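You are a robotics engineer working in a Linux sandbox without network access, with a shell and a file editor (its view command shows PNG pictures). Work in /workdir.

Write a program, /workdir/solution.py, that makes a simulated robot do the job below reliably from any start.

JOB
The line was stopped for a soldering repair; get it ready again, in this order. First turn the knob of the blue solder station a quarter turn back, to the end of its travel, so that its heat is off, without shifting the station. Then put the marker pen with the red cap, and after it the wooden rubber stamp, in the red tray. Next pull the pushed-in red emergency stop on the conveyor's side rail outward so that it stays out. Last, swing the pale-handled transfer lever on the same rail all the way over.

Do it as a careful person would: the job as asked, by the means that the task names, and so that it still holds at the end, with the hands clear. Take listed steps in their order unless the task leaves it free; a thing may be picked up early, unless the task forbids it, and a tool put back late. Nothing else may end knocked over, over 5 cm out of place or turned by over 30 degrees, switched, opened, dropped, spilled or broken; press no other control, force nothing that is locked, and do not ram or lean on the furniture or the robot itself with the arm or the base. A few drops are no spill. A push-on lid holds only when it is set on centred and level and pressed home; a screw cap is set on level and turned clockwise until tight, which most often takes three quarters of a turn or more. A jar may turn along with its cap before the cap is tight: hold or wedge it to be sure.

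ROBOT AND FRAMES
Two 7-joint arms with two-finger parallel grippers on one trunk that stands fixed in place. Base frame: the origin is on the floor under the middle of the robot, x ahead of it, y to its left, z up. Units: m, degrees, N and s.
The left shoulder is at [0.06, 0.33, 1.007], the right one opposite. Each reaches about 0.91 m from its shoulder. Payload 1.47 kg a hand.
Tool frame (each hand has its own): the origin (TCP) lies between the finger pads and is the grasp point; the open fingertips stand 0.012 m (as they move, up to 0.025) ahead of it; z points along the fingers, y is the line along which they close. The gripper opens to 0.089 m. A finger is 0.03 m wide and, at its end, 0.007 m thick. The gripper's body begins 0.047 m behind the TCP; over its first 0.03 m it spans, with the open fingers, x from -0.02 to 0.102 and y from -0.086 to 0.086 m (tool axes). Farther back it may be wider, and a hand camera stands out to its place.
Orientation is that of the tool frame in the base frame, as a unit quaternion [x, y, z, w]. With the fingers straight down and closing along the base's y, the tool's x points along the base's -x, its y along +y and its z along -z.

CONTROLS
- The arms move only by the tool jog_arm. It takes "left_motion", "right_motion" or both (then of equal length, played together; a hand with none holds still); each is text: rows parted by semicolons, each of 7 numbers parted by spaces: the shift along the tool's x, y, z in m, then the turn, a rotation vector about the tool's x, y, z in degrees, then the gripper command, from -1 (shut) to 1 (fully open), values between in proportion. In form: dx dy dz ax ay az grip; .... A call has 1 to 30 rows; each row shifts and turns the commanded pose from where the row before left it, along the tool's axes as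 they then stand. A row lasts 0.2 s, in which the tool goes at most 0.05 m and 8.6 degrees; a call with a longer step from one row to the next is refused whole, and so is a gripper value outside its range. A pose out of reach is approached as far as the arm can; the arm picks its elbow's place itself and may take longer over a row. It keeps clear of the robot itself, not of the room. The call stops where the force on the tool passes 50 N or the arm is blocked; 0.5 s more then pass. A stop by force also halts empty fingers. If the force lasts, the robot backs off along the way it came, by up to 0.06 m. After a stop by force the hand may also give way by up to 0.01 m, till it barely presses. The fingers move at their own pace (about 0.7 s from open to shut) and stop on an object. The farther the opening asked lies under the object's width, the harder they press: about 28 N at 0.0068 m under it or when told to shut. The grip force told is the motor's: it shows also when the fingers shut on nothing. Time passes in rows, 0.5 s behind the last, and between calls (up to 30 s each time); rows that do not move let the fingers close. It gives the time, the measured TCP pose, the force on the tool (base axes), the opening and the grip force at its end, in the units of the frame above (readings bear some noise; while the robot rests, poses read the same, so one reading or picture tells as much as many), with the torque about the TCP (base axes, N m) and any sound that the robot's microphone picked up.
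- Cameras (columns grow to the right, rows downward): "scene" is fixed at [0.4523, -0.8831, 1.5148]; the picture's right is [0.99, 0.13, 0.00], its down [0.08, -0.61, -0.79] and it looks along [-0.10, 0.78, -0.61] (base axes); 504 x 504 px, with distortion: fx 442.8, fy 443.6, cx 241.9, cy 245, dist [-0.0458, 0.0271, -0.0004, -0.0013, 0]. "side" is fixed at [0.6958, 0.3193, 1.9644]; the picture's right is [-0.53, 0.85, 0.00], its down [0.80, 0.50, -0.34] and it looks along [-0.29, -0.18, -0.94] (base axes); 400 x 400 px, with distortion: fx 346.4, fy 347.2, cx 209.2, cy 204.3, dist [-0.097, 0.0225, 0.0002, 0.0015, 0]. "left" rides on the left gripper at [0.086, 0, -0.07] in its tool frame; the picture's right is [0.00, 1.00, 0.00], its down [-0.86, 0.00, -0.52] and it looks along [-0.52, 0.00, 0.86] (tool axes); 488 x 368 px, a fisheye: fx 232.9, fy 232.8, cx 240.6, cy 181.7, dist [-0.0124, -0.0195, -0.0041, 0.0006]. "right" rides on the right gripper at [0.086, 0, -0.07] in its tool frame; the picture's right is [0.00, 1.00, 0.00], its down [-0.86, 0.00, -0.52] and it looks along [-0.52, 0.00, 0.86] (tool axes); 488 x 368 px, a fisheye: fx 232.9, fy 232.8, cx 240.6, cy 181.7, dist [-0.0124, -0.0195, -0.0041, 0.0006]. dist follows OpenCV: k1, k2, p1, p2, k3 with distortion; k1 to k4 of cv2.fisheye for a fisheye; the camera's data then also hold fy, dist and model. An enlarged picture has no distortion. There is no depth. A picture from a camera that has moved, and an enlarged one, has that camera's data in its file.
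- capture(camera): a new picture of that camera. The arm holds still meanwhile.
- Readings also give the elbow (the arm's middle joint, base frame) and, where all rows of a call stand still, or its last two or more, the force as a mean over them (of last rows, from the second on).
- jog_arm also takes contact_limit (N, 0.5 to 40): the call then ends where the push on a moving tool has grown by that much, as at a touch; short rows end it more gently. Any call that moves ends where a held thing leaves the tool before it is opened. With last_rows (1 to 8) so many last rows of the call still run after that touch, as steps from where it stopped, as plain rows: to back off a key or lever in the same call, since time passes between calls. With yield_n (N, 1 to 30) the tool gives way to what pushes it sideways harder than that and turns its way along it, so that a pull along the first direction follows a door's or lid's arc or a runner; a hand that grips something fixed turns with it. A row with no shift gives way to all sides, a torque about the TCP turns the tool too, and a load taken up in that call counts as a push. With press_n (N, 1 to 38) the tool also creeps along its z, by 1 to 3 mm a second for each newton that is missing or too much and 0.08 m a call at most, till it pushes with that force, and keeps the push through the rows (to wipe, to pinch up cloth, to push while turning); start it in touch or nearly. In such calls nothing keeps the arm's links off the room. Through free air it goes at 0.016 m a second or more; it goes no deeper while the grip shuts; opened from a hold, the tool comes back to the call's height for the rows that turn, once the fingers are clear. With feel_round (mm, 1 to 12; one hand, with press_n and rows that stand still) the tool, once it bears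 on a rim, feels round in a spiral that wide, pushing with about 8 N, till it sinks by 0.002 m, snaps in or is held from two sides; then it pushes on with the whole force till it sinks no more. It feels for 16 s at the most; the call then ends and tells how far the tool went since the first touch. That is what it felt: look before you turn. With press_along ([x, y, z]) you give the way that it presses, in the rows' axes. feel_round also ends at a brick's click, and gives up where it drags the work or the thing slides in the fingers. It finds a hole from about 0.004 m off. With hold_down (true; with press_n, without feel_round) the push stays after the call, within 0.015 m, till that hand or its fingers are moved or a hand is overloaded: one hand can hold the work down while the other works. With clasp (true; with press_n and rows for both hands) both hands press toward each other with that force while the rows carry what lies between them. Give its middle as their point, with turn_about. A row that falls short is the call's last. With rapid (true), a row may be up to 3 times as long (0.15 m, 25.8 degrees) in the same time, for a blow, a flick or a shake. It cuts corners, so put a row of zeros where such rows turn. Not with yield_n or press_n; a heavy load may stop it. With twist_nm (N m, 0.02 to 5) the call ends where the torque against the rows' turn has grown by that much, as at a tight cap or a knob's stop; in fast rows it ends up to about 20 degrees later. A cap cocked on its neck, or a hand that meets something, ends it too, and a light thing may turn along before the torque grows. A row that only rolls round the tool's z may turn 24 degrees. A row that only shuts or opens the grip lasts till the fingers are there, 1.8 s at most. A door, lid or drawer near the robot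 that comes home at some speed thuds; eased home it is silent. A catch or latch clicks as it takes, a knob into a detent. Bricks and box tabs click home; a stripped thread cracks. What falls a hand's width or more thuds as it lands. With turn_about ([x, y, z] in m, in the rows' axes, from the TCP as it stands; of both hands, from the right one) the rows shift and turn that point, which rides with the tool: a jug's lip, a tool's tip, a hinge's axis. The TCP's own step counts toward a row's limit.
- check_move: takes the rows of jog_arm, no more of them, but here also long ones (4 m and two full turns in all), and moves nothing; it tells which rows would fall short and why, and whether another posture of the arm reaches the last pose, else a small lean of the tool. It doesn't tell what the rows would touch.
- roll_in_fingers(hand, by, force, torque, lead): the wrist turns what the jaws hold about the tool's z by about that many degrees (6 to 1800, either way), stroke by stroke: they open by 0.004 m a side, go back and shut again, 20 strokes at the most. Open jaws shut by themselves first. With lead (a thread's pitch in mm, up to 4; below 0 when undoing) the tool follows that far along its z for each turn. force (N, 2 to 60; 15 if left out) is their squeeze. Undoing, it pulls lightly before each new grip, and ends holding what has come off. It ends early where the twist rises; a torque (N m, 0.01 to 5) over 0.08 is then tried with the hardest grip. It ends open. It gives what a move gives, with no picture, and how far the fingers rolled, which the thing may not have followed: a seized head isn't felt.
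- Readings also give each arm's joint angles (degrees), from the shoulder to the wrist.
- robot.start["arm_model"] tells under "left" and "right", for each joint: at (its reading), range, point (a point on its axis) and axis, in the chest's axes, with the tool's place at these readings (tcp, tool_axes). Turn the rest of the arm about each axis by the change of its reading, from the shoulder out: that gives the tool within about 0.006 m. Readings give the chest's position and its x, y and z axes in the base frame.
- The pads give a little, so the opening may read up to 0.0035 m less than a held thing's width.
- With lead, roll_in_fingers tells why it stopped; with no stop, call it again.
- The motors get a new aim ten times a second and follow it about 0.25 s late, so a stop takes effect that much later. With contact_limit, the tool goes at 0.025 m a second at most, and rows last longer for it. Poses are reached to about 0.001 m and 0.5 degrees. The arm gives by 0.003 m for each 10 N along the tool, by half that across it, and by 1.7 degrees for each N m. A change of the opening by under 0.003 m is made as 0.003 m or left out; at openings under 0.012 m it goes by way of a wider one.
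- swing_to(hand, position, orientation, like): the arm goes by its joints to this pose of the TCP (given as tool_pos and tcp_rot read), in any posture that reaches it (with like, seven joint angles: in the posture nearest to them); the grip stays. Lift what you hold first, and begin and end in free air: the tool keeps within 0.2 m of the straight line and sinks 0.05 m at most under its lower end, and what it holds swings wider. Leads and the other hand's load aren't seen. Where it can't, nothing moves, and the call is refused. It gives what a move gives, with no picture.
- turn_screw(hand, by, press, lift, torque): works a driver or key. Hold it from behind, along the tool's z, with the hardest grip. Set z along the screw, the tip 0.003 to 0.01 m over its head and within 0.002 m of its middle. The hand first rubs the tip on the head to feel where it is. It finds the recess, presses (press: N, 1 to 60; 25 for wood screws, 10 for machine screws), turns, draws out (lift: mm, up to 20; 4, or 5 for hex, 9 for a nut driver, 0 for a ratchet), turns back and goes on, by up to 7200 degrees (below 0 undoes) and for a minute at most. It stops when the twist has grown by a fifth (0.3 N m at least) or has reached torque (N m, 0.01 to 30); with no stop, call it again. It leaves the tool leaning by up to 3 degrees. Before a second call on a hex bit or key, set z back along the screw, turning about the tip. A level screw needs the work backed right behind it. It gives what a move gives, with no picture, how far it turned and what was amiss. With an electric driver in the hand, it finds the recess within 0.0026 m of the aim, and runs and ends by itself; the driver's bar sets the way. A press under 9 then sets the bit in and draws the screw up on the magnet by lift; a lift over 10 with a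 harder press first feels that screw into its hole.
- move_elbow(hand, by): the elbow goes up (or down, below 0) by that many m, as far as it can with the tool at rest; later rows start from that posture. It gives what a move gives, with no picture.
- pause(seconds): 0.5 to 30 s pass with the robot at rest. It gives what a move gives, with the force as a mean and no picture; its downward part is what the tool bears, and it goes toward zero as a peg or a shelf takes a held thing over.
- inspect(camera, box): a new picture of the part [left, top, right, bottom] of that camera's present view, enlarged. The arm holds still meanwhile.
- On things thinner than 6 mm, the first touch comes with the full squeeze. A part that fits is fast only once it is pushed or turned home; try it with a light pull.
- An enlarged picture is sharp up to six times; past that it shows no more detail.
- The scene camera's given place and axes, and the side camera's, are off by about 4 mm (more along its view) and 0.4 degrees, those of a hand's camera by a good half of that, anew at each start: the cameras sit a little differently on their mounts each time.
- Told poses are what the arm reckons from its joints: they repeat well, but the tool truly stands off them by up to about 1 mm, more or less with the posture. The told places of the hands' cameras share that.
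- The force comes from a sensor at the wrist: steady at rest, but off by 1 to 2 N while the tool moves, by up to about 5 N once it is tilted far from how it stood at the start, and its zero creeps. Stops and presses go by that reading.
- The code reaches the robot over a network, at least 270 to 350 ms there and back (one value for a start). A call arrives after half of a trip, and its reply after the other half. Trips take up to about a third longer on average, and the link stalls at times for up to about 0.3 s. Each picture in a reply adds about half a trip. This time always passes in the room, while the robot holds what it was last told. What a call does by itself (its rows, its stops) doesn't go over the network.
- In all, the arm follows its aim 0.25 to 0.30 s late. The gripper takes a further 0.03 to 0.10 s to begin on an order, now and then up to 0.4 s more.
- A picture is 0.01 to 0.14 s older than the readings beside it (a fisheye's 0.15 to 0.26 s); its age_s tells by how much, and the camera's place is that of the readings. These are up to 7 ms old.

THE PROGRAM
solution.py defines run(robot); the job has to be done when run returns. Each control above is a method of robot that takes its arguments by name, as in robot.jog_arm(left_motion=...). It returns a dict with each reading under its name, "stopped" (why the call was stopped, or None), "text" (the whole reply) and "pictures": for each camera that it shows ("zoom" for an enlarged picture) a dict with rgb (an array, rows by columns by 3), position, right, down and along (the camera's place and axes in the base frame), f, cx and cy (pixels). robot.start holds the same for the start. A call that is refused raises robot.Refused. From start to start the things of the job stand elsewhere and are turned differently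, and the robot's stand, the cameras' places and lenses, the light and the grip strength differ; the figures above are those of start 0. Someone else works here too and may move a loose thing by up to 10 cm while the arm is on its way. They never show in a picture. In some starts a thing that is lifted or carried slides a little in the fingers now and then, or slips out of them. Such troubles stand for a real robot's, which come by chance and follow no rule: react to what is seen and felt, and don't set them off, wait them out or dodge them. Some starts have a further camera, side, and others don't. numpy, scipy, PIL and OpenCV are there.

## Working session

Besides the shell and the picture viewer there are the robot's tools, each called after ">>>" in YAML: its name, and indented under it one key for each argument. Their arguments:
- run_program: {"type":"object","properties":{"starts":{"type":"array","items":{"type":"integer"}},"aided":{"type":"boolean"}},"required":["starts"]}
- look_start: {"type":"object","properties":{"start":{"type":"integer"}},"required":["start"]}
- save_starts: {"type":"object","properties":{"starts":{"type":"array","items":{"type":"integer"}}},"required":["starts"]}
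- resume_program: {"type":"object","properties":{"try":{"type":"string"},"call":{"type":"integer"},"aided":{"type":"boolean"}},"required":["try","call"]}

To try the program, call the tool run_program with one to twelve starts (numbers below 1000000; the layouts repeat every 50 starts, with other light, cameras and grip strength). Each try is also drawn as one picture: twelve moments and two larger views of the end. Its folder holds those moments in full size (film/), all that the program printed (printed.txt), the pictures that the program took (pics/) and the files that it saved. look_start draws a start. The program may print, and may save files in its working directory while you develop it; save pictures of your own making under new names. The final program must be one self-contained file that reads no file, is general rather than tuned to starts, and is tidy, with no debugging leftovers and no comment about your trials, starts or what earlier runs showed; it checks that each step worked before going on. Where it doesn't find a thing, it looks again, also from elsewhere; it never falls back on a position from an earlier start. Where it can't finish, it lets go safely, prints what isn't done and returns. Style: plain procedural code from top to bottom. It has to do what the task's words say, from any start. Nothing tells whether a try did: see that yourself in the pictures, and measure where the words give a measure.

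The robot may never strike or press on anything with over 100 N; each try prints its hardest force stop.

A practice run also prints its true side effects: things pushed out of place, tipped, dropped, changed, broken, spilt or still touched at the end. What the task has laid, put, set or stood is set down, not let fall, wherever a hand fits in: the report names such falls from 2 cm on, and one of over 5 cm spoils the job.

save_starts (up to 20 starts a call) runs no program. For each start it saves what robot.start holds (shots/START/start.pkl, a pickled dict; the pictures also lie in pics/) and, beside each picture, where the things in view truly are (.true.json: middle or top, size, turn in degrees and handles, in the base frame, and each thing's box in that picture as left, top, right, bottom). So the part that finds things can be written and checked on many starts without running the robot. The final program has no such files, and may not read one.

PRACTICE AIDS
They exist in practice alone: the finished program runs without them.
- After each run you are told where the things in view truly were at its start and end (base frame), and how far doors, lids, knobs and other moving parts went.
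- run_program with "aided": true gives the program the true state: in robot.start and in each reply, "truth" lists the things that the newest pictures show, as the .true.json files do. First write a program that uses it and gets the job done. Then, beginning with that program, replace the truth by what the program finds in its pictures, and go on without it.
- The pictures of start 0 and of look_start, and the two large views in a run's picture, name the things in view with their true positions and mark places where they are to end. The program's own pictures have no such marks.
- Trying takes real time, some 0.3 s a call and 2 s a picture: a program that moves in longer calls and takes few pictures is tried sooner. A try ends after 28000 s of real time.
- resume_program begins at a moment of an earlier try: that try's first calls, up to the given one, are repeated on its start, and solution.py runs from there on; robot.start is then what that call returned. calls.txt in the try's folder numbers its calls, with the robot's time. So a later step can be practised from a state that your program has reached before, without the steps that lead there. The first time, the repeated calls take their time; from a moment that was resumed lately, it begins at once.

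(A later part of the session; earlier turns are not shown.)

```bash
cd /workdir && ls && wc -l src/*.py && cat src/a_head.py src/b_see.py
```

```text
bad.pkl
c1.py
c2.py
c3.py
c4.py
c5.py
c6.py
c7.py
cal.pkl
debug_tail.py
dev.py
ed.py
explore2.py
geo.py
k2.py
k3.py
k4.py
k5.py
k6.py
k7.py
k8.py
kin.py
lg.sh
lib1.py
m1.py
m2.py
mf.py
mk.sh
mont.py
p1.py
p2.py
pics
runs
s1.py
s2.py
s3.py
s4.py
s5.py
s6.py
s7.py
shots
sl.py
solution.py
src
src_bak1
start0
stress_tail.py
summ.py
t1.py
t2.py
t3.py
t4.py
t5.py
t6.py
t7.py
t8.py
t9.py
v
  183 src/a_head.py
  138 src/b_see.py
  166 src/c_find.py
  178 src/d_plan.py
  167 src/e_move.py
  341 src/f_tasks.py
 1173 total
"""Gets the line ready: heat off, marker and stamp into the tray, stop pulled out, lever swung over.

Things are found in the hand cameras' pictures by fitting their outlines to colour. The left hand
works on the bench, the right hand on the conveyor's rail. Lengths are in m, angles in degrees;
a pose is a pair (position, rotation matrix).
"""
from itertools import product
from types import SimpleNamespace

import cv2
import numpy as np
from scipy.spatial.transform import Rotation

X, Y, Z = LEVEL = np.eye(3)
OPEN = 0.089
BENCH_GUESS = 0.765
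SWING_HEIGHT = 0.3
LIKE_ENOUGH = 0.55
SHOULDERS = {"left": np.array([0.06, 0.33, 1.007]), "right": np.array([0.06, -0.33, 1.007])}
# The middle and half-width of the square in which each hand looks for its work.
FIELDS = {"left": (np.array([0.56, 0.33, 0]), 0.47), "right": (np.array([0.31, -0.33, 0]), 0.35)}
# Where each hand looks from: the arm's bearing and reach, the camera's heading and the tool's pitch.
VANTAGES = {"left": [(-15, 0.48, -15, 30), (-40, 0.5, -40, 15), (15, 0.55, 15, 15), (-15, 0.42, -15, 0),
                     (-10, 0.68, -10, 25)],
            "right": [(0, 0.29, -90, 10), (22, 0.33, -90, 0), (-35, 0.33, -90, 0), (0, 0.36, 0, 0)]}
# With the elbow inward the left wrist has room to roll both ways at the knob.
KNOB_POSTURE = [59, 66, -137, 131, 55, 103, 94]


# ---------------------------------------------------------------- geometry

def turn(axis, degrees):
    """Rotation matrix about a unit axis."""
    x, y, z = axis
    cross = np.array([[0.0, -z, y], [z, 0.0, -x], [-y, x, 0.0]])
    angle = np.radians(degrees)
    return LEVEL + np.sin(angle) * cross + (1 - np.cos(angle)) * cross @ cross


def turn_between(first, second):
    """Rotation vector (degrees, base axes) from one orientation to another."""
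    return Rotation.from_matrix(second @ first.T).as_rotvec(degrees=True)


def facing(heading, pitch=0):
    """Tool orientation with the camera toward heading and the fingers down, tipped that way by pitch."""
    return turn(Z, heading) @ turn(Y, -pitch) @ turn(X, 180)


def wrap(degrees):
    return (degrees + 180) % 360 - 180


def bearing(vector):
    return np.degrees(np.arctan2(vector[1], vector[0]))


def length(vector):
    return float(np.sqrt(vector @ vector))


def outward(pose, points):
    """Points of a pose's own frame in the base frame."""
    return pose[0] + points @ pose[1].T


def inward(pose, points):
    """Base-frame points in a pose's own frame."""
    return (points - pose[0]) @ pose[1]


def chain(frame, pose):
    """A pose that is given in a frame's own axes, in the base frame."""
    return outward(frame, pose[0]), frame[1] @ pose[1]


def relative(frame, pose):
    """A base-frame pose in a frame's own axes."""
    return inward(frame, pose[0]), frame[1].T @ pose[1]


def backed(pose, distance):
    """A tool pose drawn back along the fingers."""
    return pose[0] - distance * pose[1][:, 2], pose[1]


def raised(pose, height):
    return pose[0] + height * Z, pose[1]


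def block(xs, ys, zs):
    return np.array(list(product(xs, ys, zs)), float)


def lathe(axis, profile):
    """Rings round the x or z axis; the profile lists (place along the axis, radius)."""
    angles = np.linspace(0, 2 * np.pi, 20, endpoint=False)
    ring = np.outer(np.cos(angles), Y) + np.outer(np.sin(angles), np.cross(axis, Y))
    return np.vstack([along * axis + radius * ring for along, radius in profile])


# ---------------------------------------------------------------- the things, as convex coloured parts
# A part is (colour, points); one that need not show also gives the side from which it can be seen.

# Origin on the bench under the knob's foot, x pointing into the front panel.
STATION = [("blue", block((0.002, 0.14), (-0.148, -0.0685), (0, 0.03))),
           ("yellow", block((0.009, 0.0675), (-0.142, -0.0825), (0.03, 0.034))),
           ("blue", block((0.0015, 0.1425), (-0.056, 0.056), (0.002, 0.084)))]
IRON_HOLDER = block((0.035, 0.125), (-0.153, -0.09), (0, 0.135))
# Origin at the knob's foot.
KNOB_HEIGHT, KNOB_LENGTH, KNOB_WIDTH, KNOB_OFF = 0.028, 0.018, 0.0255, 2.5
KNOB = lathe(X, [(-0.0166, 0.0112), (-0.0158, 0.012), (-0.0015, 0.0126)])
# Origin in the middle of the underside, x along the long side.
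TRAY_INSIDE, TRAY_FLOOR, TRAY_RIM, TRAY_NUDGE = np.array([0.096, 0.066]), 0.004, 0.05, 0.035
TRAY = [("red", np.vstack([block((-0.1005, 0.1005), (-0.0708, 0.0708), (0, TRAY_RIM)),
                           block((-0.1045, 0.1045), (-0.0755, 0.0755), (0.041, 0.045))]))]
TRAY_WALLS = [wall * [side, side, 1] for side in (-1, 1)
              for wall in (block((TRAY_INSIDE[0], 0.105), (-0.076, 0.076), (0, TRAY_RIM)),
                           block((-0.105, 0.105), (TRAY_INSIDE[1], 0.076), (0, TRAY_RIM)))]
# Origin in the middle, x toward the cap.
MARKER = [("red", lathe(X, [(-0.0675, 0.008), (-0.06, 0.008)])),
          ("red", lathe(X, [(0.021, 0.009), (0.064, 0.009), (0.0675, 0.006)])),
          ("white", lathe(X, [(along, 0.0082) for along in (-0.06, -0.04, -0.02, 0, 0.019)]))]
# Origin in the middle of the rubber, x along the block, z up the handle.
STAMP = [("wood", block(np.linspace(-0.0302, 0.0302, 7), (-0.015, 0, 0.015), (0.003, 0.02))),
         ("wood", lathe(Z, [(0.02, 0.0076), (0.04, 0.0076)])),
         ("wood", lathe(Z, [(0.039, 0.0076), (0.054, 0.0155), (0.066, 0.0155), (0.076, 0.008)])),
         ("label", block((-0.0235, 0.0235), (-0.0153,), (0.008, 0.018)), -Y),
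         ("rubber", block((-0.0285, 0.0285), (-0.0138, 0.0138), (0.003, 0)), -Z)]
# Origin in the middle of the cap's top, x along the rail.
STOP_TRAVEL, STOP_WIDTH = 0.012, 0.054
STOP = [("glossy red", np.vstack([block((-0.044, 0.044), (-0.022, 0.022), (0,)),
                                  block((-0.043, 0.043), (-0.0275, 0.0275), (-0.005, -0.0185))])),
        ("glossy red", block((-0.0525, -0.047), (-0.0205, 0.0205), (-0.006, -0.0475))),
        ("glossy red", block((0.047, 0.0525), (-0.0205, 0.0205), (-0.006, -0.0475)))]
# Origin on the pivot, z up the lever.
LEVER_THROW, LEVER_GRIP, LEVER_WIDTH = 50, 0.168, 0.029
LEVER = [("pale blue", lathe(Z, [(0.088, 0.0125), (0.168, 0.0125)])),
         ("grey", lathe(Z, [(0.168, 0.0145), (0.186, 0.0145)]), Z),
         ("glossy blue", lathe(Z, [(0.186, 0.014)]))]


def fingertip(opening):
    """How far ahead of the TCP the fingertips stand."""
    return np.sqrt(0.055 ** 2 - (opening / 2 - 0.009) ** 2) - 0.03


def finger_pieces(opening):
    """Corners (y, z) of a finger's pad and of its linkage, in the tool frame."""
    half, tip = opening / 2, fingertip(opening)
    return ([(half, tip), (half + 0.007, tip), (half + 0.012, tip - 0.02), (half + 0.012, tip - 0.045),
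             (half, tip - 0.04)],
            [(half + 0.004, tip - 0.04), (half + 0.018, tip - 0.04), (0.054 + 0.5 * half, -0.058), (half, -0.058)])


def kind(parts, size, rests, telltales, solids=None, yaws=range(0, 360, 15)):
    """What is known of a thing: its parts, the half-width of a view that holds it, its ways of resting
    (orientation, origin's height over the bench), its tell-tale patches (colour, middle, area range),
    the boxes that the hand must keep clear of, and the turns about the vertical to try."""
    outlines = [part[1] for part in parts]
    return SimpleNamespace(parts=parts, size=size, rests=rests, telltales=telltales, yaws=yaws,
                           points=np.vstack(outlines),
                           lows=np.array([points.min(axis=0) for points in solids or outlines]),
                           highs=np.array([points.max(axis=0) for points in solids or outlines]))


KINDS = {
    "solder station": kind(STATION, 0.26, [(LEVEL, 0)], [("yellow", (0.038, -0.112, 0.033), 0.0008, 0.007)],
                           solids=[STATION[0][1], STATION[2][1], IRON_HOLDER, KNOB + KNOB_HEIGHT * Z]),
    "tray": kind(TRAY, 0.2, [(LEVEL, 0)], [("red", (0, 0, 0.035), 0.006, 0.09)], solids=TRAY_WALLS,
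                 yaws=range(0, 180, 15)),
    "marker": kind(MARKER, 0.13, [(LEVEL, 0.009)],
                   [("red", (0.044, 0, 0), 0.0003, 0.0025), ("white", (-0.02, 0, 0), 0.0005, 0.003)]),
    "stamp": kind(STAMP, 0.1, [(LEVEL, 0), (turn(X, 90), 0.0155), (turn(X, -90), 0.0155),
                               (turn(Y, 104), 0.03), (turn(Y, -104), 0.03)],
                  [("wood", (0, 0, along), 0.0007, 0.009) for along in (0.032, 0.044, 0.056)]),
    "emergency stop": kind(STOP, 0.11, [(LEVEL, 0.02)], [("red", (0, 0, -0.01), 0.002, 0.016)],
                           yaws=range(0, 180, 15)),
    "lever": kind(LEVER, 0.13, [(LEVEL, -0.065)], [("pale blue", (0, 0, 0.14), 0.0004, 0.012)], yaws=[0]),
}
ON_BENCH = ("solder station", "tray", "marker", "stamp")
# For the things to be carried: their width at the grip, their long axis and the points to take them by.
HANDLES = {"marker": (0.017, X, np.outer((0, 0.02, -0.02, 0.045, -0.045), X)), "stamp": (0.031, Z, [0.059 * Z])}

# ---------------------------------------------------------------- seeing

def project(picture, points):
    """Pixels of base-frame points in a hand camera's picture, fisheye or enlarged."""
    axes = np.array([picture["right"], picture["down"], picture["along"]])
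    x, y, z = np.moveaxis((points - picture["position"]) @ axes.T, -1, 0)
    if picture.get("model") == "fisheye":
        radius = np.hypot(x, y) + 1e-9
        angle = np.arctan2(radius, z)
        scale = angle * np.polyval([*picture["dist"][::-1], 1], angle ** 2) / radius
    else:
        scale = 1 / np.maximum(z, 1e-6)
    return (picture["f"] * x * scale + picture["cx"],
            picture.get("fy", picture["f"]) * y * scale + picture["cy"])


def ramp(value, edge, width):
    """From -1 well below the edge to 1 well above it."""
    return np.clip((value - edge) / width, -1, 1)


def colour_evidence(rgb):
    """For each colour, how far each pixel speaks for it (1) or against it (-1)."""
    logs = np.log(rgb + 0.02)
    warm, golden = logs[..., 0] - logs[..., 1], logs[..., 1] - logs[..., 2]
    tint, bright = warm + golden, rgb.max(axis=2)
    rules = {
        "red": [np.maximum(ramp(warm, 0.45, 0.15), ramp((warm - golden) * bright, 0.22, 0.08)),
                ramp(-golden, -0.35, 0.1)],
        "blue": [ramp(-tint, 0.1, 0.1), ramp(-golden, 0.05, 0.05)],
        "yellow": [ramp(golden, 0.5, 0.15), ramp(-warm, -0.35, 0.1)],
        "wood": [ramp(tint, 0.28, 0.06), ramp(golden, 0.13, 0.04), ramp(-golden, -0.5, 0.1),
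                 ramp(-warm, -0.55, 0.1)],
        "white": [ramp(-golden, -0.06, 0.035), ramp(tint, -0.15, 0.05), ramp(-warm, -0.4, 0.15),
                  ramp(bright, 0.55, 0.15)],
        "pale blue": [ramp(-warm * bright, 0.035, 0.02), ramp(tint, -0.35, 0.08), ramp(bright, 0.48, 0.1)],
        "glare": [ramp(-tint, -0.015, 0.015), ramp(tint, -0.35, 0.08), ramp(bright, 1, 0.02)],
    }
    evidence = {name: np.min(terms, axis=0) for name, terms in rules.items()}
    evidence["label"] = np.minimum(0, -evidence["wood"])
    evidence["rubber"] = np.minimum(0, evidence["red"])
    evidence["glossy red"] = np.maximum(evidence["red"], np.minimum(0, ramp(rgb.min(axis=2), 0.9, 0.1)))
    evidence["glossy blue"] = np.maximum(evidence["pale blue"], evidence["glare"])
    evidence["grey"] = np.maximum(0, evidence["pale blue"])
    return evidence


def plan_view(picture, centre, reach, size=200):
    """The picture laid onto the level plane through centre, as colour evidence; rows run along x."""
    step = 2 * reach / size
    offsets = (np.arange(size) - (size - 1) / 2) * step
    columns, rows = project(picture, centre + offsets[:, None, None] * X + offsets[None, :, None] * Y)
    columns, rows = columns.astype(np.float32), rows.astype(np.float32)
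    evidence = colour_evidence(cv2.remap(picture["balanced"], columns, rows, cv2.INTER_LINEAR))
    known = cv2.remap(picture["free"], columns, rows, cv2.INTER_NEAREST)
    return SimpleNamespace(eye=picture["position"], centre=centre, step=step, size=size, known=known,
                           evidence={name: value * known for name, value in evidence.items()})


def paint(view, parts, pose):
    """Picture of a thing at a pose in a plan view: each pixel holds the number of its part, or 0."""
    labels = np.zeros((view.size, view.size), np.uint8)
    for number, (_, points, *side) in enumerate(parts, 1):
        if side and (inward(pose, view.eye) - points[0]) @ side[0] < 0:
            continue
        rays = outward(pose, points) - view.eye
        scale = (view.centre[2] - view.eye[2]) / np.minimum(rays[:, 2:], -0.005)
        spots = (view.eye + rays * scale - view.centre)[:, 1::-1] / view.step + (view.size - 1) / 2
        hull = cv2.convexHull(np.round(np.clip(spots, -2000, 2000) * 16).astype(np.int32))
        cv2.fillConvexPoly(labels, hull, number, shift=4)
    return labels


def gain(views, parts, pose):
    """Area of the right colour less area of the wrong colour under a thing's outline."""
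    total = 0.0
    for view in views:
        labels = paint(view, parts, pose)
        for number, part in enumerate(parts, 1):
            total += float(view.evidence[part[0]][labels == number].sum()) * view.step ** 2
    return total


def likeness(views, parts, pose, least_share=0.5):
    """How well a thing explains its poorest view: each colour fills its parts and ends at them."""
    colours, marks = [part[0] for part in parts if len(part) == 2], []
    for view in views:
        labels = paint(view, parts, pose)
        inside = (labels > 0).astype(np.uint8)
        near, far = (cv2.dilate(inside, np.ones((width, width), np.uint8)) for width in (7, 19))
        border = (far > near) & (view.known > 0)
        if view.known[inside > 0].sum() <= least_share * inside.sum() or not border.any():
            return -1.0
        for colour in set(colours):
            numbers = [number for number, part in enumerate(parts, 1) if part[0] == colour]
            area = np.isin(labels, numbers)
            shown = view.evidence[colour][area & (view.known > 0)]
            marks.append(float(np.mean(shown > 0)) if len(shown) > 0.6 * least_share * area.sum() else 0.0)
        marks.append(1 - float(np.mean(view.evidence[colours[-1]][border] > 0)))
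    return min(marks)


def climb(score, start, steps, rounds=5):
    """Pattern search for the values with the highest score; a step of 0 keeps that value."""
    best, steps = np.array(start, float), np.array(steps, float)
    top = score(best)
    for _ in range(rounds):
        for _ in range(25):
            before = best
            for move in np.diag(steps)[steps > 0]:
                for trial in (best + move, best - move):
                    value = score(trial)
                    if value > top:
                        best, top = trial, value
                        break
            if best is before:
                break
            onward = 2 * best - before
            value = score(onward)
            if value > top:
                best, top = onward, value
        steps /= 2
    return best


def refine(views, parts, pose, steps):
    """The pose nearby that fits the views best; steps are for x, y, z and the turn about the vertical."""
    pivot = outward(pose, np.vstack([part[1] for part in parts]).mean(axis=0))

    def moved(change):
        rotation = turn(Z, change[3])
        return pivot + change[:3] + rotation @ (pose[0] - pivot), rotation @ pose[1]

    reluctance = np.array([1e-3, 1e-3, 1e-3, 1e-6])
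    return moved(climb(lambda change: gain(views, parts, moved(change)) - reluctance @ np.abs(change),
                       np.zeros(4), steps))
```

```bash
cd /workdir && cat src/c_find.py src/d_plan.py
```

```text
def patches(view, colour, smallest, largest):
    """Middles of the patches of a colour whose area is within bounds, the largest first."""
    mask = cv2.morphologyEx((view.evidence[colour] > 0).astype(np.uint8), cv2.MORPH_OPEN, np.ones((2, 2)))
    _, _, stats, middles = cv2.connectedComponentsWithStats(mask)
    areas = stats[:, cv2.CC_STAT_AREA] * view.step ** 2
    offsets = (middles[:, ::-1] - view.size / 2) * view.step
    return [view.centre + [*offsets[index], 0] for index in np.argsort(-areas)
            if index > 0 and smallest < areas[index] < largest][:5]


def in_tray(rig, points):
    """For each point, whether it is within the tray's walls."""
    return np.all(np.abs(inward(rig.things["tray"], points)[..., :2]) < TRAY_INSIDE + 0.005, axis=-1)


def surface_under(rig, point):
    return rig.bench + (TRAY_FLOOR if "tray" in rig.things and in_tray(rig, point) else 0)


def set_bench(rig, height):
    """Takes a measured height for the bench and for what stands on it."""
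    rig.things = {name: raised(pose, height - rig.bench) for name, pose in rig.things.items()}
    rig.bench = height


def through_wall(rig, name, pose):
    """Whether a thing to be carried would, at that pose, stick through the tray's wall."""
    if name not in HANDLES or "tray" not in rig.things:
        return False
    inside = in_tray(rig, outward(pose, KINDS[name].points))
    return inside.any() and not inside.all()


def spot(picture, name, rig, expected, reach):
    """Pose of the named thing within reach of the expected one, or None if the picture doesn't show it."""
    thing = KINDS[name]

    def merit(pose):
        odds = 1 + 0.025 * np.trace(pose[1].T @ expected[1]) - 0.3 * through_wall(rig, name, pose)
        return odds * gain(views, thing.parts, pose)

    height = rig.bench + thing.rests[0][1] + thing.telltales[0][1][2]
    wide = plan_view(picture, np.array([*expected[0][:2], height]), reach, int(reach / 0.0015))
    best, best_score = None, 0.0
    for colour, middle, smallest, largest in thing.telltales:
        for point in patches(wide, colour, smallest, largest):
            views = [plan_view(picture, point, thing.size)]
            surface = surface_under(rig, point) if name in HANDLES else rig.bench
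            fits = []
            for rest, lift in thing.rests:
                ray = point - picture["position"]
                anchor = point + ray * (surface + lift + rest[2] @ middle - point[2]) / ray[2]
                rotations = [turn(Z, yaw) @ rest for yaw in thing.yaws]
                guesses = [(anchor - rotation @ middle, rotation) for rotation in rotations]
                fits += [refine(views, thing.parts, guess, (0.008, 0.008, 0, 8))
                         for guess in sorted(guesses, key=merit)[-3:]]
            pose = max(fits, key=merit)
            mark = likeness(views, thing.parts, pose)
            if mark > LIKE_ENOUGH and mark ** 2 * merit(pose) > best_score:
                best, best_score = pose, mark ** 2 * merit(pose)
    return best


def views_of(pictures, name, pose):
    thing = KINDS[name]
    return [plan_view(picture, outward(pose, np.array(thing.telltales[0][1])), thing.size) for picture in pictures]


def confirm(pictures, name, pose, steps=(0.003, 0.003, 0, 2), least_share=0.5):
    """The thing's pose refined from where it is believed to be, or None if it isn't seen there."""
    views, parts = views_of(pictures, name, pose), KINDS[name].parts
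    fit = refine(views, parts, pose, steps)
    stayed = length(fit[0] - pose[0]) < 0.02 and length(turn_between(pose[1], fit[1])) < 20
    return fit if stayed and likeness(views, parts, fit, least_share) > LIKE_ENOUGH else None


def finger_contrast(picture, brightness, tool, offset):
    """How sharply the open fingertips' edges show where a camera this far off its place would see them."""
    shares = np.linspace(0.1, 0.9, 10)[:, None]
    total = 0.0
    for side in (-1, 1):
        corners = np.array([[0.015, 0.0524, -0.0044], [0.015, 0.0524, 0.0116], [0.015, 0.0448, 0.0116],
                            [-0.015, 0.0448, 0.0116], [-0.015, 0.0448, -0.0164]]) * [1, side, 1]
        edges = np.array([first + shares * (second - first) for first, second in zip(corners, corners[1:])])
        pixels = np.stack(project(picture, outward(tool, edges - offset)), axis=-1)
        along = np.gradient(pixels, axis=1)
        across = 1.2 * side * along[..., ::-1] * [-1, 1] / np.linalg.norm(along, axis=2, keepdims=True)
        outer, inner = (cv2.remap(brightness, (pixels + sign * across).astype(np.float32), None,
                                  cv2.INTER_LINEAR) for sign in (1, -1))
        total += float(np.mean(outer - inner))
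    return total


def calibrate(picture, tool):
    """A hand camera's true offset on its mount, from the open fingertips, and its white, from the gripper."""
    rgb = picture["rgb"].astype(np.float32)
    brightness = cv2.GaussianBlur(rgb.max(axis=2), (0, 0), 0.8)
    grid = np.linspace(-0.006, 0.006, 9)
    first = max(block(grid, grid, grid), key=lambda offset: finger_contrast(picture, brightness, tool, offset))
    offset = climb(lambda offset: finger_contrast(picture, brightness, tool, offset), first, [0.001] * 3)
    middle = rgb.shape[1] // 2
    white = np.median(rgb[-18:-2, middle - 50:middle + 50], axis=(0, 1))
    return SimpleNamespace(offset=offset, white=white / white.max(), middle=(picture["cx"], picture["cy"]))


def prepare(picture, tool, camera, opening):
    """Corrects the camera's place, balances the colours and masks out the gripper."""
    rgb = np.minimum(cv2.GaussianBlur(picture["rgb"].astype(np.float32), (0, 0), 0.6) / camera.white, 255)
    bright = rgb.max(axis=2)
    picture = {**picture, "position": picture["position"] + tool[1] @ camera.offset,
               "balanced": (rgb / np.percentile(bright[bright > 8], 70)).astype(np.float32)}
    hidden = np.zeros(bright.shape, np.uint8)
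    if picture.get("model") == "fisheye":
        hidden[bright < 8] = hidden[int(picture["cy"] + 0.58 * picture["f"]):] = 1
        for piece, side in product(finger_pieces(opening), (-1, 1)):
            corners = np.array([(x, side * y, z) for x in (-0.015, 0.015) for y, z in piece])
            pixels = np.round(np.stack(project(picture, outward(tool, corners)), axis=-1)).astype(np.int32)
            cv2.fillConvexPoly(hidden, cv2.convexHull(pixels), 1)
    return {**picture, "free": 1 - cv2.dilate(hidden, np.ones((5, 5), np.uint8)).astype(np.float32)}


def knob_contrast(picture, blue, foot, gap):
    """How much darker the inside of the knob's outline is than the outside, gap pixels to either side."""
    hull = cv2.convexHull(np.stack(project(picture, outward(foot, KNOB)), axis=-1).astype(np.float32))[:, 0]
    edges = np.roll(hull, -1, axis=0) - hull
    sizes = np.linalg.norm(edges, axis=1) + 1e-6
    across = gap * edges[:, ::-1] * [1, -1] / sizes[:, None]
    outer, inner = (cv2.remap(blue, (hull + edges / 2 + sign * across)[None].astype(np.float32), None,
                              cv2.INTER_LINEAR)[0] for sign in (1, -1))
    return float(np.average(np.clip(outer - inner, -0.5, 0.5), weights=sizes))


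def fit_knob(pictures, foot):
    """Pose of the knob's foot from enlarged pictures, or None if they don't show it near that guess."""
    blues = [np.log(picture["balanced"][..., 2] + 0.02) for picture in pictures]

    def score(place, gap):
        return np.mean([knob_contrast(picture, blue, (place, foot[1]), gap)
                        for picture, blue in zip(pictures, blues)])

    grid = np.linspace(-0.006, 0.006, 7)
    place = max(foot[0] + block(grid, grid, grid), key=lambda trial: score(trial, 9))
    for gap in (6, 2.5):
        place = climb(lambda trial: score(trial, gap), place, [gap * 0.0002] * 3)
    return (place, foot[1]) if score(place, 2.5) > 0.25 else None


def pointer_angle(picture, foot):
    """Clockwise angle of the knob's white line from straight up, or None if it doesn't show."""
    offsets = np.linspace(-0.012, 0.012, 121)
    face = block([-KNOB_LENGTH], offsets, offsets).reshape(121, 121, 3)
    pixels = np.stack(project(picture, outward(foot, face)), axis=-1).astype(np.float32)
    bright = cv2.remap(picture["balanced"].min(axis=2), pixels, None, cv2.INTER_LINEAR)
    inside = np.hypot(face[..., 1], face[..., 2]) < 0.012
    dark, light = np.percentile(bright[inside], (50, 99.3))
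    count, labels = cv2.connectedComponents((inside & (bright > (dark + light) / 2)).astype(np.uint8))
    for line in sorted((face[labels == number, 1:] for number in range(1, count)), key=len, reverse=True):
        if len(line) < 100 or light < 1.8 * dark:
            break
        middle = line.mean(axis=0)
        spreads, directions = np.linalg.eigh(np.cov(line.T))
        along = directions[:, 1] * np.sign(directions[:, 1] @ middle)
        if along @ middle > max(0.004, 0.9 * length(middle)) and spreads[1] > 4 * spreads[0]:
            return float(np.degrees(np.arctan2(-along[0], along[1])))
    return None


# ---------------------------------------------------------------- planning the left hand's work

def wrist_of(hand, tool):
    """Where an arm's wrist joint is for a tool pose: behind the hand, set off toward the shoulder."""
    behind, along = backed(tool, 0.246)[0], tool[1][:, 2]
    across = SHOULDERS[hand] - behind
    across -= along * (across @ along)
    return behind + 0.076 * across / length(across)


def wound(hand, tool):
    """Bearing of the arm, and how far the hand is turned from having its camera on the far side."""
    arm = bearing(backed(tool, 0.246)[0] - SHOULDERS[hand])
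    return arm, wrap(bearing(tool[1][:, 0]) - arm)


def strain(tool):
    """Cost of a tool pose: it grows as the left arm nears its full stretch, its fold or its wrist's stop."""
    span, twist = length(wrist_of("left", tool) - SHOULDERS["left"]), abs(wound("left", tool)[1])
    if not 0.16 < span < 0.642 or twist > 150:
        return np.inf
    return max(0, span - 0.615) / 0.008 + max(0, 0.22 - span) / 0.03 + (twist / 130) ** 4


def finger_points(opening):
    """Outline of the fingers and their knuckles in the tool frame."""
    half, tip = opening / 2, fingertip(opening)
    corners = np.array([(half, tip), (half + 0.007, tip), (half + 0.013, tip - 0.02), (half + 0.014, tip - 0.04),
                        (half + 0.018, tip - 0.048), (0.054 + 0.72 * half, -0.045), (0.056, -0.085)])
    outline = np.vstack([np.linspace(first, second, 2 + int(length(second - first) / 0.008))
                         for first, second in zip(corners, corners[1:])])
    return np.array([(x, side * y, z) for x in (-0.015, 0, 0.015) for side in (-1, 1) for y, z in outline])


HAND_BODY = np.vstack([block((-0.02, 0.02), np.linspace(-0.05, 0.05, 9), (-0.043, -0.07)),
                       block((-0.038, 0, 0.038), (-0.05, 0, 0.05), (-0.1, -0.13, -0.16, -0.19)),
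                       block((-0.056,), (-0.02, 0, 0.02), (-0.078, -0.1, -0.12)),
                       block((0.04, 0.06, 0.08, 0.092, 0.104), (-0.02, 0, 0.02), (-0.06,)),
                       block((0.116,), (-0.02, 0, 0.02), (-0.07, -0.085, -0.1))])


def arm_points(tool, fingers):
    """Points on the hand and on the underside of the forearm."""
    forearm = np.linspace(wrist_of("left", tool), SHOULDERS["left"], 12)[:6] - 0.06 * Z
    return np.vstack([outward(tool, fingers), outward(tool, HAND_BODY), forearm])


def distances(points, name, pose):
    """How far each point is from a thing."""
    local = inward(pose, points)[:, None]
    gaps = np.maximum(np.maximum(KINDS[name].lows - local, local - KINDS[name].highs), 0)
    return np.sqrt((gaps * gaps).sum(axis=2).min(axis=1))


def clearance(rig, points, apart_from=None):
    """Least distance of the points from the things on the bench."""
    return min(distances(points, name, rig.things[name]).min() for name in ON_BENCH if name != apart_from)


def crowding(gap, wanted):
    """Cost of leaving a smaller gap than wanted."""
    return np.inf if gap < 0.003 else 4 * max(0, 1 - gap / wanted) ** 2


def hand_crowding(rig, name, tool, fingers):
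    """Cost of how near other things come to the hand on its way to or from a pose."""
    points = np.vstack([arm_points(backed(tool, distance), fingers) for distance in (0, 0.025, 0.05)])
    return crowding(clearance(rig, points, name), 0.014)


def grips(rig, name, opening):
    """Ways of taking a thing where it lies, with fingers that far open: (cost, tool pose in the thing's frame)."""
    pose, (width, axis, points) = rig.things[name], HANDLES[name]
    axis = pose[1] @ axis
    headings = bearing(pose[1][:, 0]) + np.arange(0, 360, 30) if axis[2] > 0.9 else bearing(axis) + np.array([0, 180])
    closed, spread = finger_points(width), finger_points(opening)
    present = wound("left", rig.aim["left"])[1]
    options = []
    for point, heading, pitch in product(points, headings, (0, 10, -10, 20, -20, 28, -28, 36)):
        rotation, middle = facing(heading, pitch), outward(pose, point)
        sunk = surface_under(rig, middle) + 0.0015 - middle[2] - (closed @ rotation[2]).min()
        tool = backed((middle, rotation), max(0.005, sunk / -rotation[2, 2]))
        cost = (max(strain(tool), strain(backed(tool, 0.13))) + max(pitch / 30, -pitch / 12) + abs(point[0]) / 0.015
                + abs(wound("left", tool)[1] - present) / 150)
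        if cost < np.inf:
            options.append((cost + hand_crowding(rig, name, tool, spread), relative(pose, tool)))
    return [option for option in options if option[0] < np.inf]


def leanings(name, rotation):
    """Turns in a thing's own axes with which it may be set down, since it settles by itself: (cost, turn).
    The marker may be rolled, and a stamp that lies on its side may have its handle raised."""
    if name == "marker":
        return [((roll / 22) ** 2, turn(X, roll)) for roll in (0, 10, -10, 20, -20, 30, -30)]
    hinge = np.cross(Z, rotation[2])
    if length(hinge) < 0.5:
        return [(0, LEVEL)]
    return [(tilt / 60, turn(hinge / length(hinge), tilt)) for tilt in (0, 15, 30, 45, 60, 75)]


def berths(rig, name):
    """Places for a thing in the tray, resting as it did on the bench: (cost, the thing's pose)."""
    tray, pose, points = rig.things["tray"], rig.things[name], KINDS[name].points
    square = bearing(tray[1][:, 0]) - bearing(pose[1][:, 0])
    floor = outward(tray, block(np.linspace(-0.06, 0.06, 13), np.linspace(-0.036, 0.036, 9), [0.01]))
    to_walls = distances(floor, "tray", tray)
    leans = [(cost, lean, (points @ pose[1][2]).min() - (points @ lean.T @ pose[1][2]).min())
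             for cost, lean in leanings(name, pose[1])]
    options = []
    for yaw in (0, 20, 40, 140, 160, 180, 200, 220, 320, 340) if name == "marker" else range(0, 360, 30):
        rotation = turn(Z, square + yaw) @ pose[1]
        turned = points @ rotation.T
        anchor = np.array([*(turned.min(axis=0) + turned.max(axis=0))[:2] / 2, turned[:, 2].min()])
        for place in block((-0.05, -0.03, -0.015, 0, 0.015, 0.03, 0.05), np.linspace(-0.036, 0.036, 7), [TRAY_FLOOR]):
            origin = outward(tray, place) - anchor
            if not in_tray(rig, origin + turned).all():
                continue
            cost = crowding(clearance(rig, origin + turned, name), 0.028) + (place[1] / 0.045) ** 4
            if name == "marker":
                room = np.minimum(to_walls, distances(floor, name, (origin, rotation))).max()
                cost += crowding(room - 0.018, 0.034)
            options += [(cost + extra, (origin + rise * Z, rotation @ lean)) for extra, lean, rise in leans]
    return [option for option in options if option[0] < np.inf]


def plan(rig, name, ways):
    """The best of the ways to hold a thing, with the tool pose that sets it in the tray; None if there is none."""
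    fingers = finger_points(HANDLES[name][0] + 0.013)
    floor = rig.bench + TRAY_FLOOR + 0.0005
    places = sorted(berths(rig, name), key=lambda option: option[0])
    best, least = None, np.inf
    for grip_cost, grip in sorted(ways, key=lambda option: option[0]):
        taken = wound("left", chain(rig.things[name], grip))[1]
        for place_cost, berth in places:
            cost = grip_cost + place_cost
            if cost >= least:
                break
            tool = chain(berth, grip)
            drop = max(0, floor - tool[0][2] - (fingers @ tool[1][2]).min())
            tool = raised(tool, drop)
            cost += strain(raised(tool, 0.09)) + drop / 0.008 + abs(wound("left", tool)[1] - taken) / 250
            if cost < least:
                cost += hand_crowding(rig, name, tool, fingers)
            if cost < least:
                best, least = (grip, tool), cost
    return best


def way_to_take(rig, name):
    """The grip that brings a thing into the tray and the widest opening with room for it; None if there is none."""
    for opening in HANDLES[name][0] + np.array([0.024, 0.012]):
        choice = plan(rig, name, grips(rig, name, opening))
        if choice:
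            return choice[0], opening
    return None


def nudges(rig, name):
    """Pushes on the tray's walls that make room for taking a thing: (cost, first tool pose, last tool pose)."""
    tray, fingers, options = rig.things["tray"], finger_points(0), []
    for way, half in zip(np.array([X, -X, Y, -Y]) @ tray[1].T, np.repeat(TRAY_INSIDE, 2)):
        after = SimpleNamespace(**{**vars(rig), "things": {**rig.things, "tray": (tray[0] + TRAY_NUDGE * way, tray[1])}})
        if (clearance(after, outward(after.things["tray"], np.vstack(TRAY_WALLS)), "tray") < 0.005
                or not way_to_take(after, name)):
            continue
        for wall, pitch in product((half, -half - 0.009), (0, 20, 36)):
            rotation = facing(bearing(tray[0] - SHOULDERS["left"]), pitch)
            points = fingers @ rotation.T
            tips = points[points[:, 2] < points[:, 2].min() + 0.02]
            touch = tray[0] + wall * way + 0.033 * Z - tips[:, 2].min() * Z - [*tips.mean(axis=0)[:2], 0]
            touch -= way * ((tips - tips.mean(axis=0)) @ way).max()
            first, last = (touch - 0.012 * way, rotation), (touch + TRAY_NUDGE * way, rotation)
            cost = (max(strain(raised(first, 0.06)), strain(raised(last, 0.06))) + pitch / 30 + (wall < 0)
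                    + hand_crowding(rig, None, first, fingers) + hand_crowding(after, "tray", last, fingers))
            options.append((cost, first, last))
    return [option for option in options if option[0] < np.inf]
```

```bash
cd /workdir && cat src/e_move.py
```

```text
# ---------------------------------------------------------------- moving

def require(condition, trouble):
    if not condition:
        raise RuntimeError(trouble)


def pose_of(rig, hand):
    rotation = Rotation.from_quat(rig.readings[hand + "_tcp_rot"]).as_matrix()
    return np.array(rig.readings[hand + "_tool_pos"]), rotation


def force_on(rig, hand):
    return np.array(rig.readings[hand + "_ft_force"])


def holds(rig, hand, width):
    return abs(rig.readings[hand + "_gripper_width"] - width) < 0.005


def settle(rig, hand, reply, goal):
    """Takes in a move's readings and tells whether the hand got to its goal."""
    rig.readings.update(reply)
    actual = pose_of(rig, hand)
    arrived = (not reply["stopped"] and length(turn_between(goal[1], actual[1])) < 3
               and length(goal[0] - actual[0]) < 0.0025 + 0.0004 * length(force_on(rig, hand)))
    rig.aim[hand] = goal if arrived else actual
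    return arrived


def eased(steps):
    """Shares of a move, row by row, easing in and out and at no time faster than that many even steps."""
    times = np.linspace(0, 1, int(1.5 * steps) + 2)[1:]
    return times * times * (3 - 2 * times)


def glide(start, goal, step=0.04, spin=0.0):
    """Poses from start to goal, with spin degrees of the turn made about the vertical."""
    tilt = turn_between(turn(Z, spin) @ start[1], goal[1])
    return [(start[0] + share * (goal[0] - start[0]),
             Rotation.from_rotvec(share * tilt, degrees=True).as_matrix() @ turn(Z, share * spin) @ start[1])
            for share in eased(max(length(goal[0] - start[0]) / step, (abs(spin) + length(tilt)) / 8))]


def follow(rig, hand, poses, **limits):
    """Moves a hand through the poses; tells whether it got to the last one."""
    grip = 2 * rig.opening[hand] / OPEN - 1
    for index in range(0, len(poses), 30):
        stretch, rows = poses[index:index + 30], []
        for first, second in zip([rig.aim[hand], *stretch], stretch):
            shift, rotation = relative(first, second)
            rows.append(" ".join(f"{value:.6f}" for value in (*shift, *turn_between(LEVEL, rotation), grip)))
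        reply = rig.robot.jog_arm(**{hand + "_motion": ";".join(rows)}, **limits)
        if not settle(rig, hand, reply, stretch[-1]):
            return False
    return True


def go(rig, hand, goal, step=0.04, **limits):
    return follow(rig, hand, glide(rig.aim[hand], goal, step), **limits)


def reach(rig, hand, goal):
    """A move through free air that has to end at or close to its goal."""
    if not go(rig, hand, goal):
        go(rig, hand, goal, contact_limit=8)
    require(length(goal[0] - rig.aim[hand][0]) < 0.015, f"the {hand} arm can't get where it should")


def set_fingers(rig, hand, opening):
    rig.opening[hand] = opening
    follow(rig, hand, [rig.aim[hand]] * 2)


def drawn_up(rig, hand, pose, height):
    """A tool pose drawn back along the fingers to at least that height over the bench, and in to the arm's reach."""
    pose = backed(pose, max(0, (pose[0][2] - rig.bench - height) / pose[1][2, 2]))
    arm = wrist_of(hand, pose) - SHOULDERS[hand]
    excess = max(0, 1 - np.sqrt(0.635 ** 2 - arm[2] ** 2) / length(arm[:2]))
    return pose[0] - excess * arm * [1, 1, 0], pose[1]


def withdraw(rig, hand, height):
    if rig.aim[hand][0][2] < rig.bench + height - 0.01:
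        reach(rig, hand, drawn_up(rig, hand, rig.aim[hand], height))


def swing(rig, hand, goal, posture=None):
    """Takes a hand to a pose by its joints, high over the work and by default with the elbow up."""
    withdraw(rig, hand, SWING_HEIGHT)
    high = drawn_up(rig, hand, goal, SWING_HEIGHT)
    arm, twist = wound(hand, high)
    posture = posture or [-arm if hand == "left" else arm, -10, 0, 120, 0, 85, -twist]
    reply = rig.robot.swing_to(hand=hand, position=high[0].tolist(), like=[float(angle) for angle in posture],
                               orientation=Rotation.from_matrix(high[1]).as_quat().tolist())
    if not settle(rig, hand, reply, high) or length(goal[0] - high[0]) > 0.01:
        reach(rig, hand, goal)


def travel(rig, goal):
    """Takes the left hand and its load up, across and down, high enough to clear what is on the bench."""
    start, fingers, load = rig.aim["left"], finger_points(rig.opening["left"]), None
    if rig.load:
        load = rig.load.name
        fingers = np.vstack([fingers, inward(rig.load.grip, KINDS[load].points)])
    spin = sum(wound("left", goal)) - sum(wound("left", start))
    tallest = max(outward(rig.things[name], KINDS[name].points)[:, 2].max()
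                  for name in ("tray", *HANDLES) if name != load)
    for height in tallest + np.arange(0.02, 0.14, 0.015):
        first, last = (raised(pose, max(0, height - outward(pose, fingers)[:, 2].min())) for pose in (start, goal))
        across = glide(first, last, 0.035, spin)
        if all(clearance(rig, arm_points(pose, fingers), load) > 0.018 for pose in across):
            break
    return follow(rig, "left", glide(start, first, 0.03) + across + glide(last, goal, 0.03))


# ---------------------------------------------------------------- looking

def look(rig, hand, enlarged=False):
    """A new picture from a hand's camera, or an enlarged one of the middle of its view."""
    camera = rig.cameras[hand]
    if enlarged:
        box = [int(place) + side for side in (-70, 70) for place in camera.middle]
        picture = rig.robot.inspect(camera=hand, box=box)["pictures"]["zoom"]
    else:
        picture = rig.robot.capture(camera=hand)["pictures"][hand]
    return prepare(picture, pose_of(rig, hand), camera, rig.readings[hand + "_gripper_width"])


def survey(rig, hand, picture, sought=None, lost=False):
    """Tells whether the picture shows the sought thing, and notes its place and, on the bench, the others'.
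    A thing is looked for near where it was; only if it is new or lost, also in the hand's whole field."""
    middle, half_width = FIELDS[hand]
    shown = False
    for name in ON_BENCH if hand == "left" else [sought]:
        if rig.load and name == rig.load.name:
            continue
        last, pose = rig.things.get(name), None
        if last and name != sought:
            pose = confirm([picture], name, last)
        if last and not pose:
            pose = spot(picture, name, rig, last, 0.22)
        if not pose and (not last or (lost and name == sought)):
            pose = spot(picture, name, rig, (middle, LEVEL), half_width)
        if pose:
            rig.things[name], shown = pose, shown or name == sought
    return shown


def vantage(rig, hand, number):
    """One of a hand's high poses from which to look over its part of the room."""
    arm, distance, heading, pitch = VANTAGES[hand][number]
    position = SHOULDERS[hand] + distance * turn(Z, arm) @ X
    return np.array([*position[:2], rig.bench + SWING_HEIGHT]), facing(heading, pitch)


def find(rig, hand, name):
    """Looks for a thing from where the hand is and then from elsewhere; gives the picture that shows it."""
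    for number in range(len(VANTAGES[hand]) + 1):
        if number:
            swing(rig, hand, vantage(rig, hand, number - 1))
        picture = look(rig, hand)
        if survey(rig, hand, picture, name, lost=number > 0):
            return picture
    raise RuntimeError(f"the {name} is nowhere to be seen")
```

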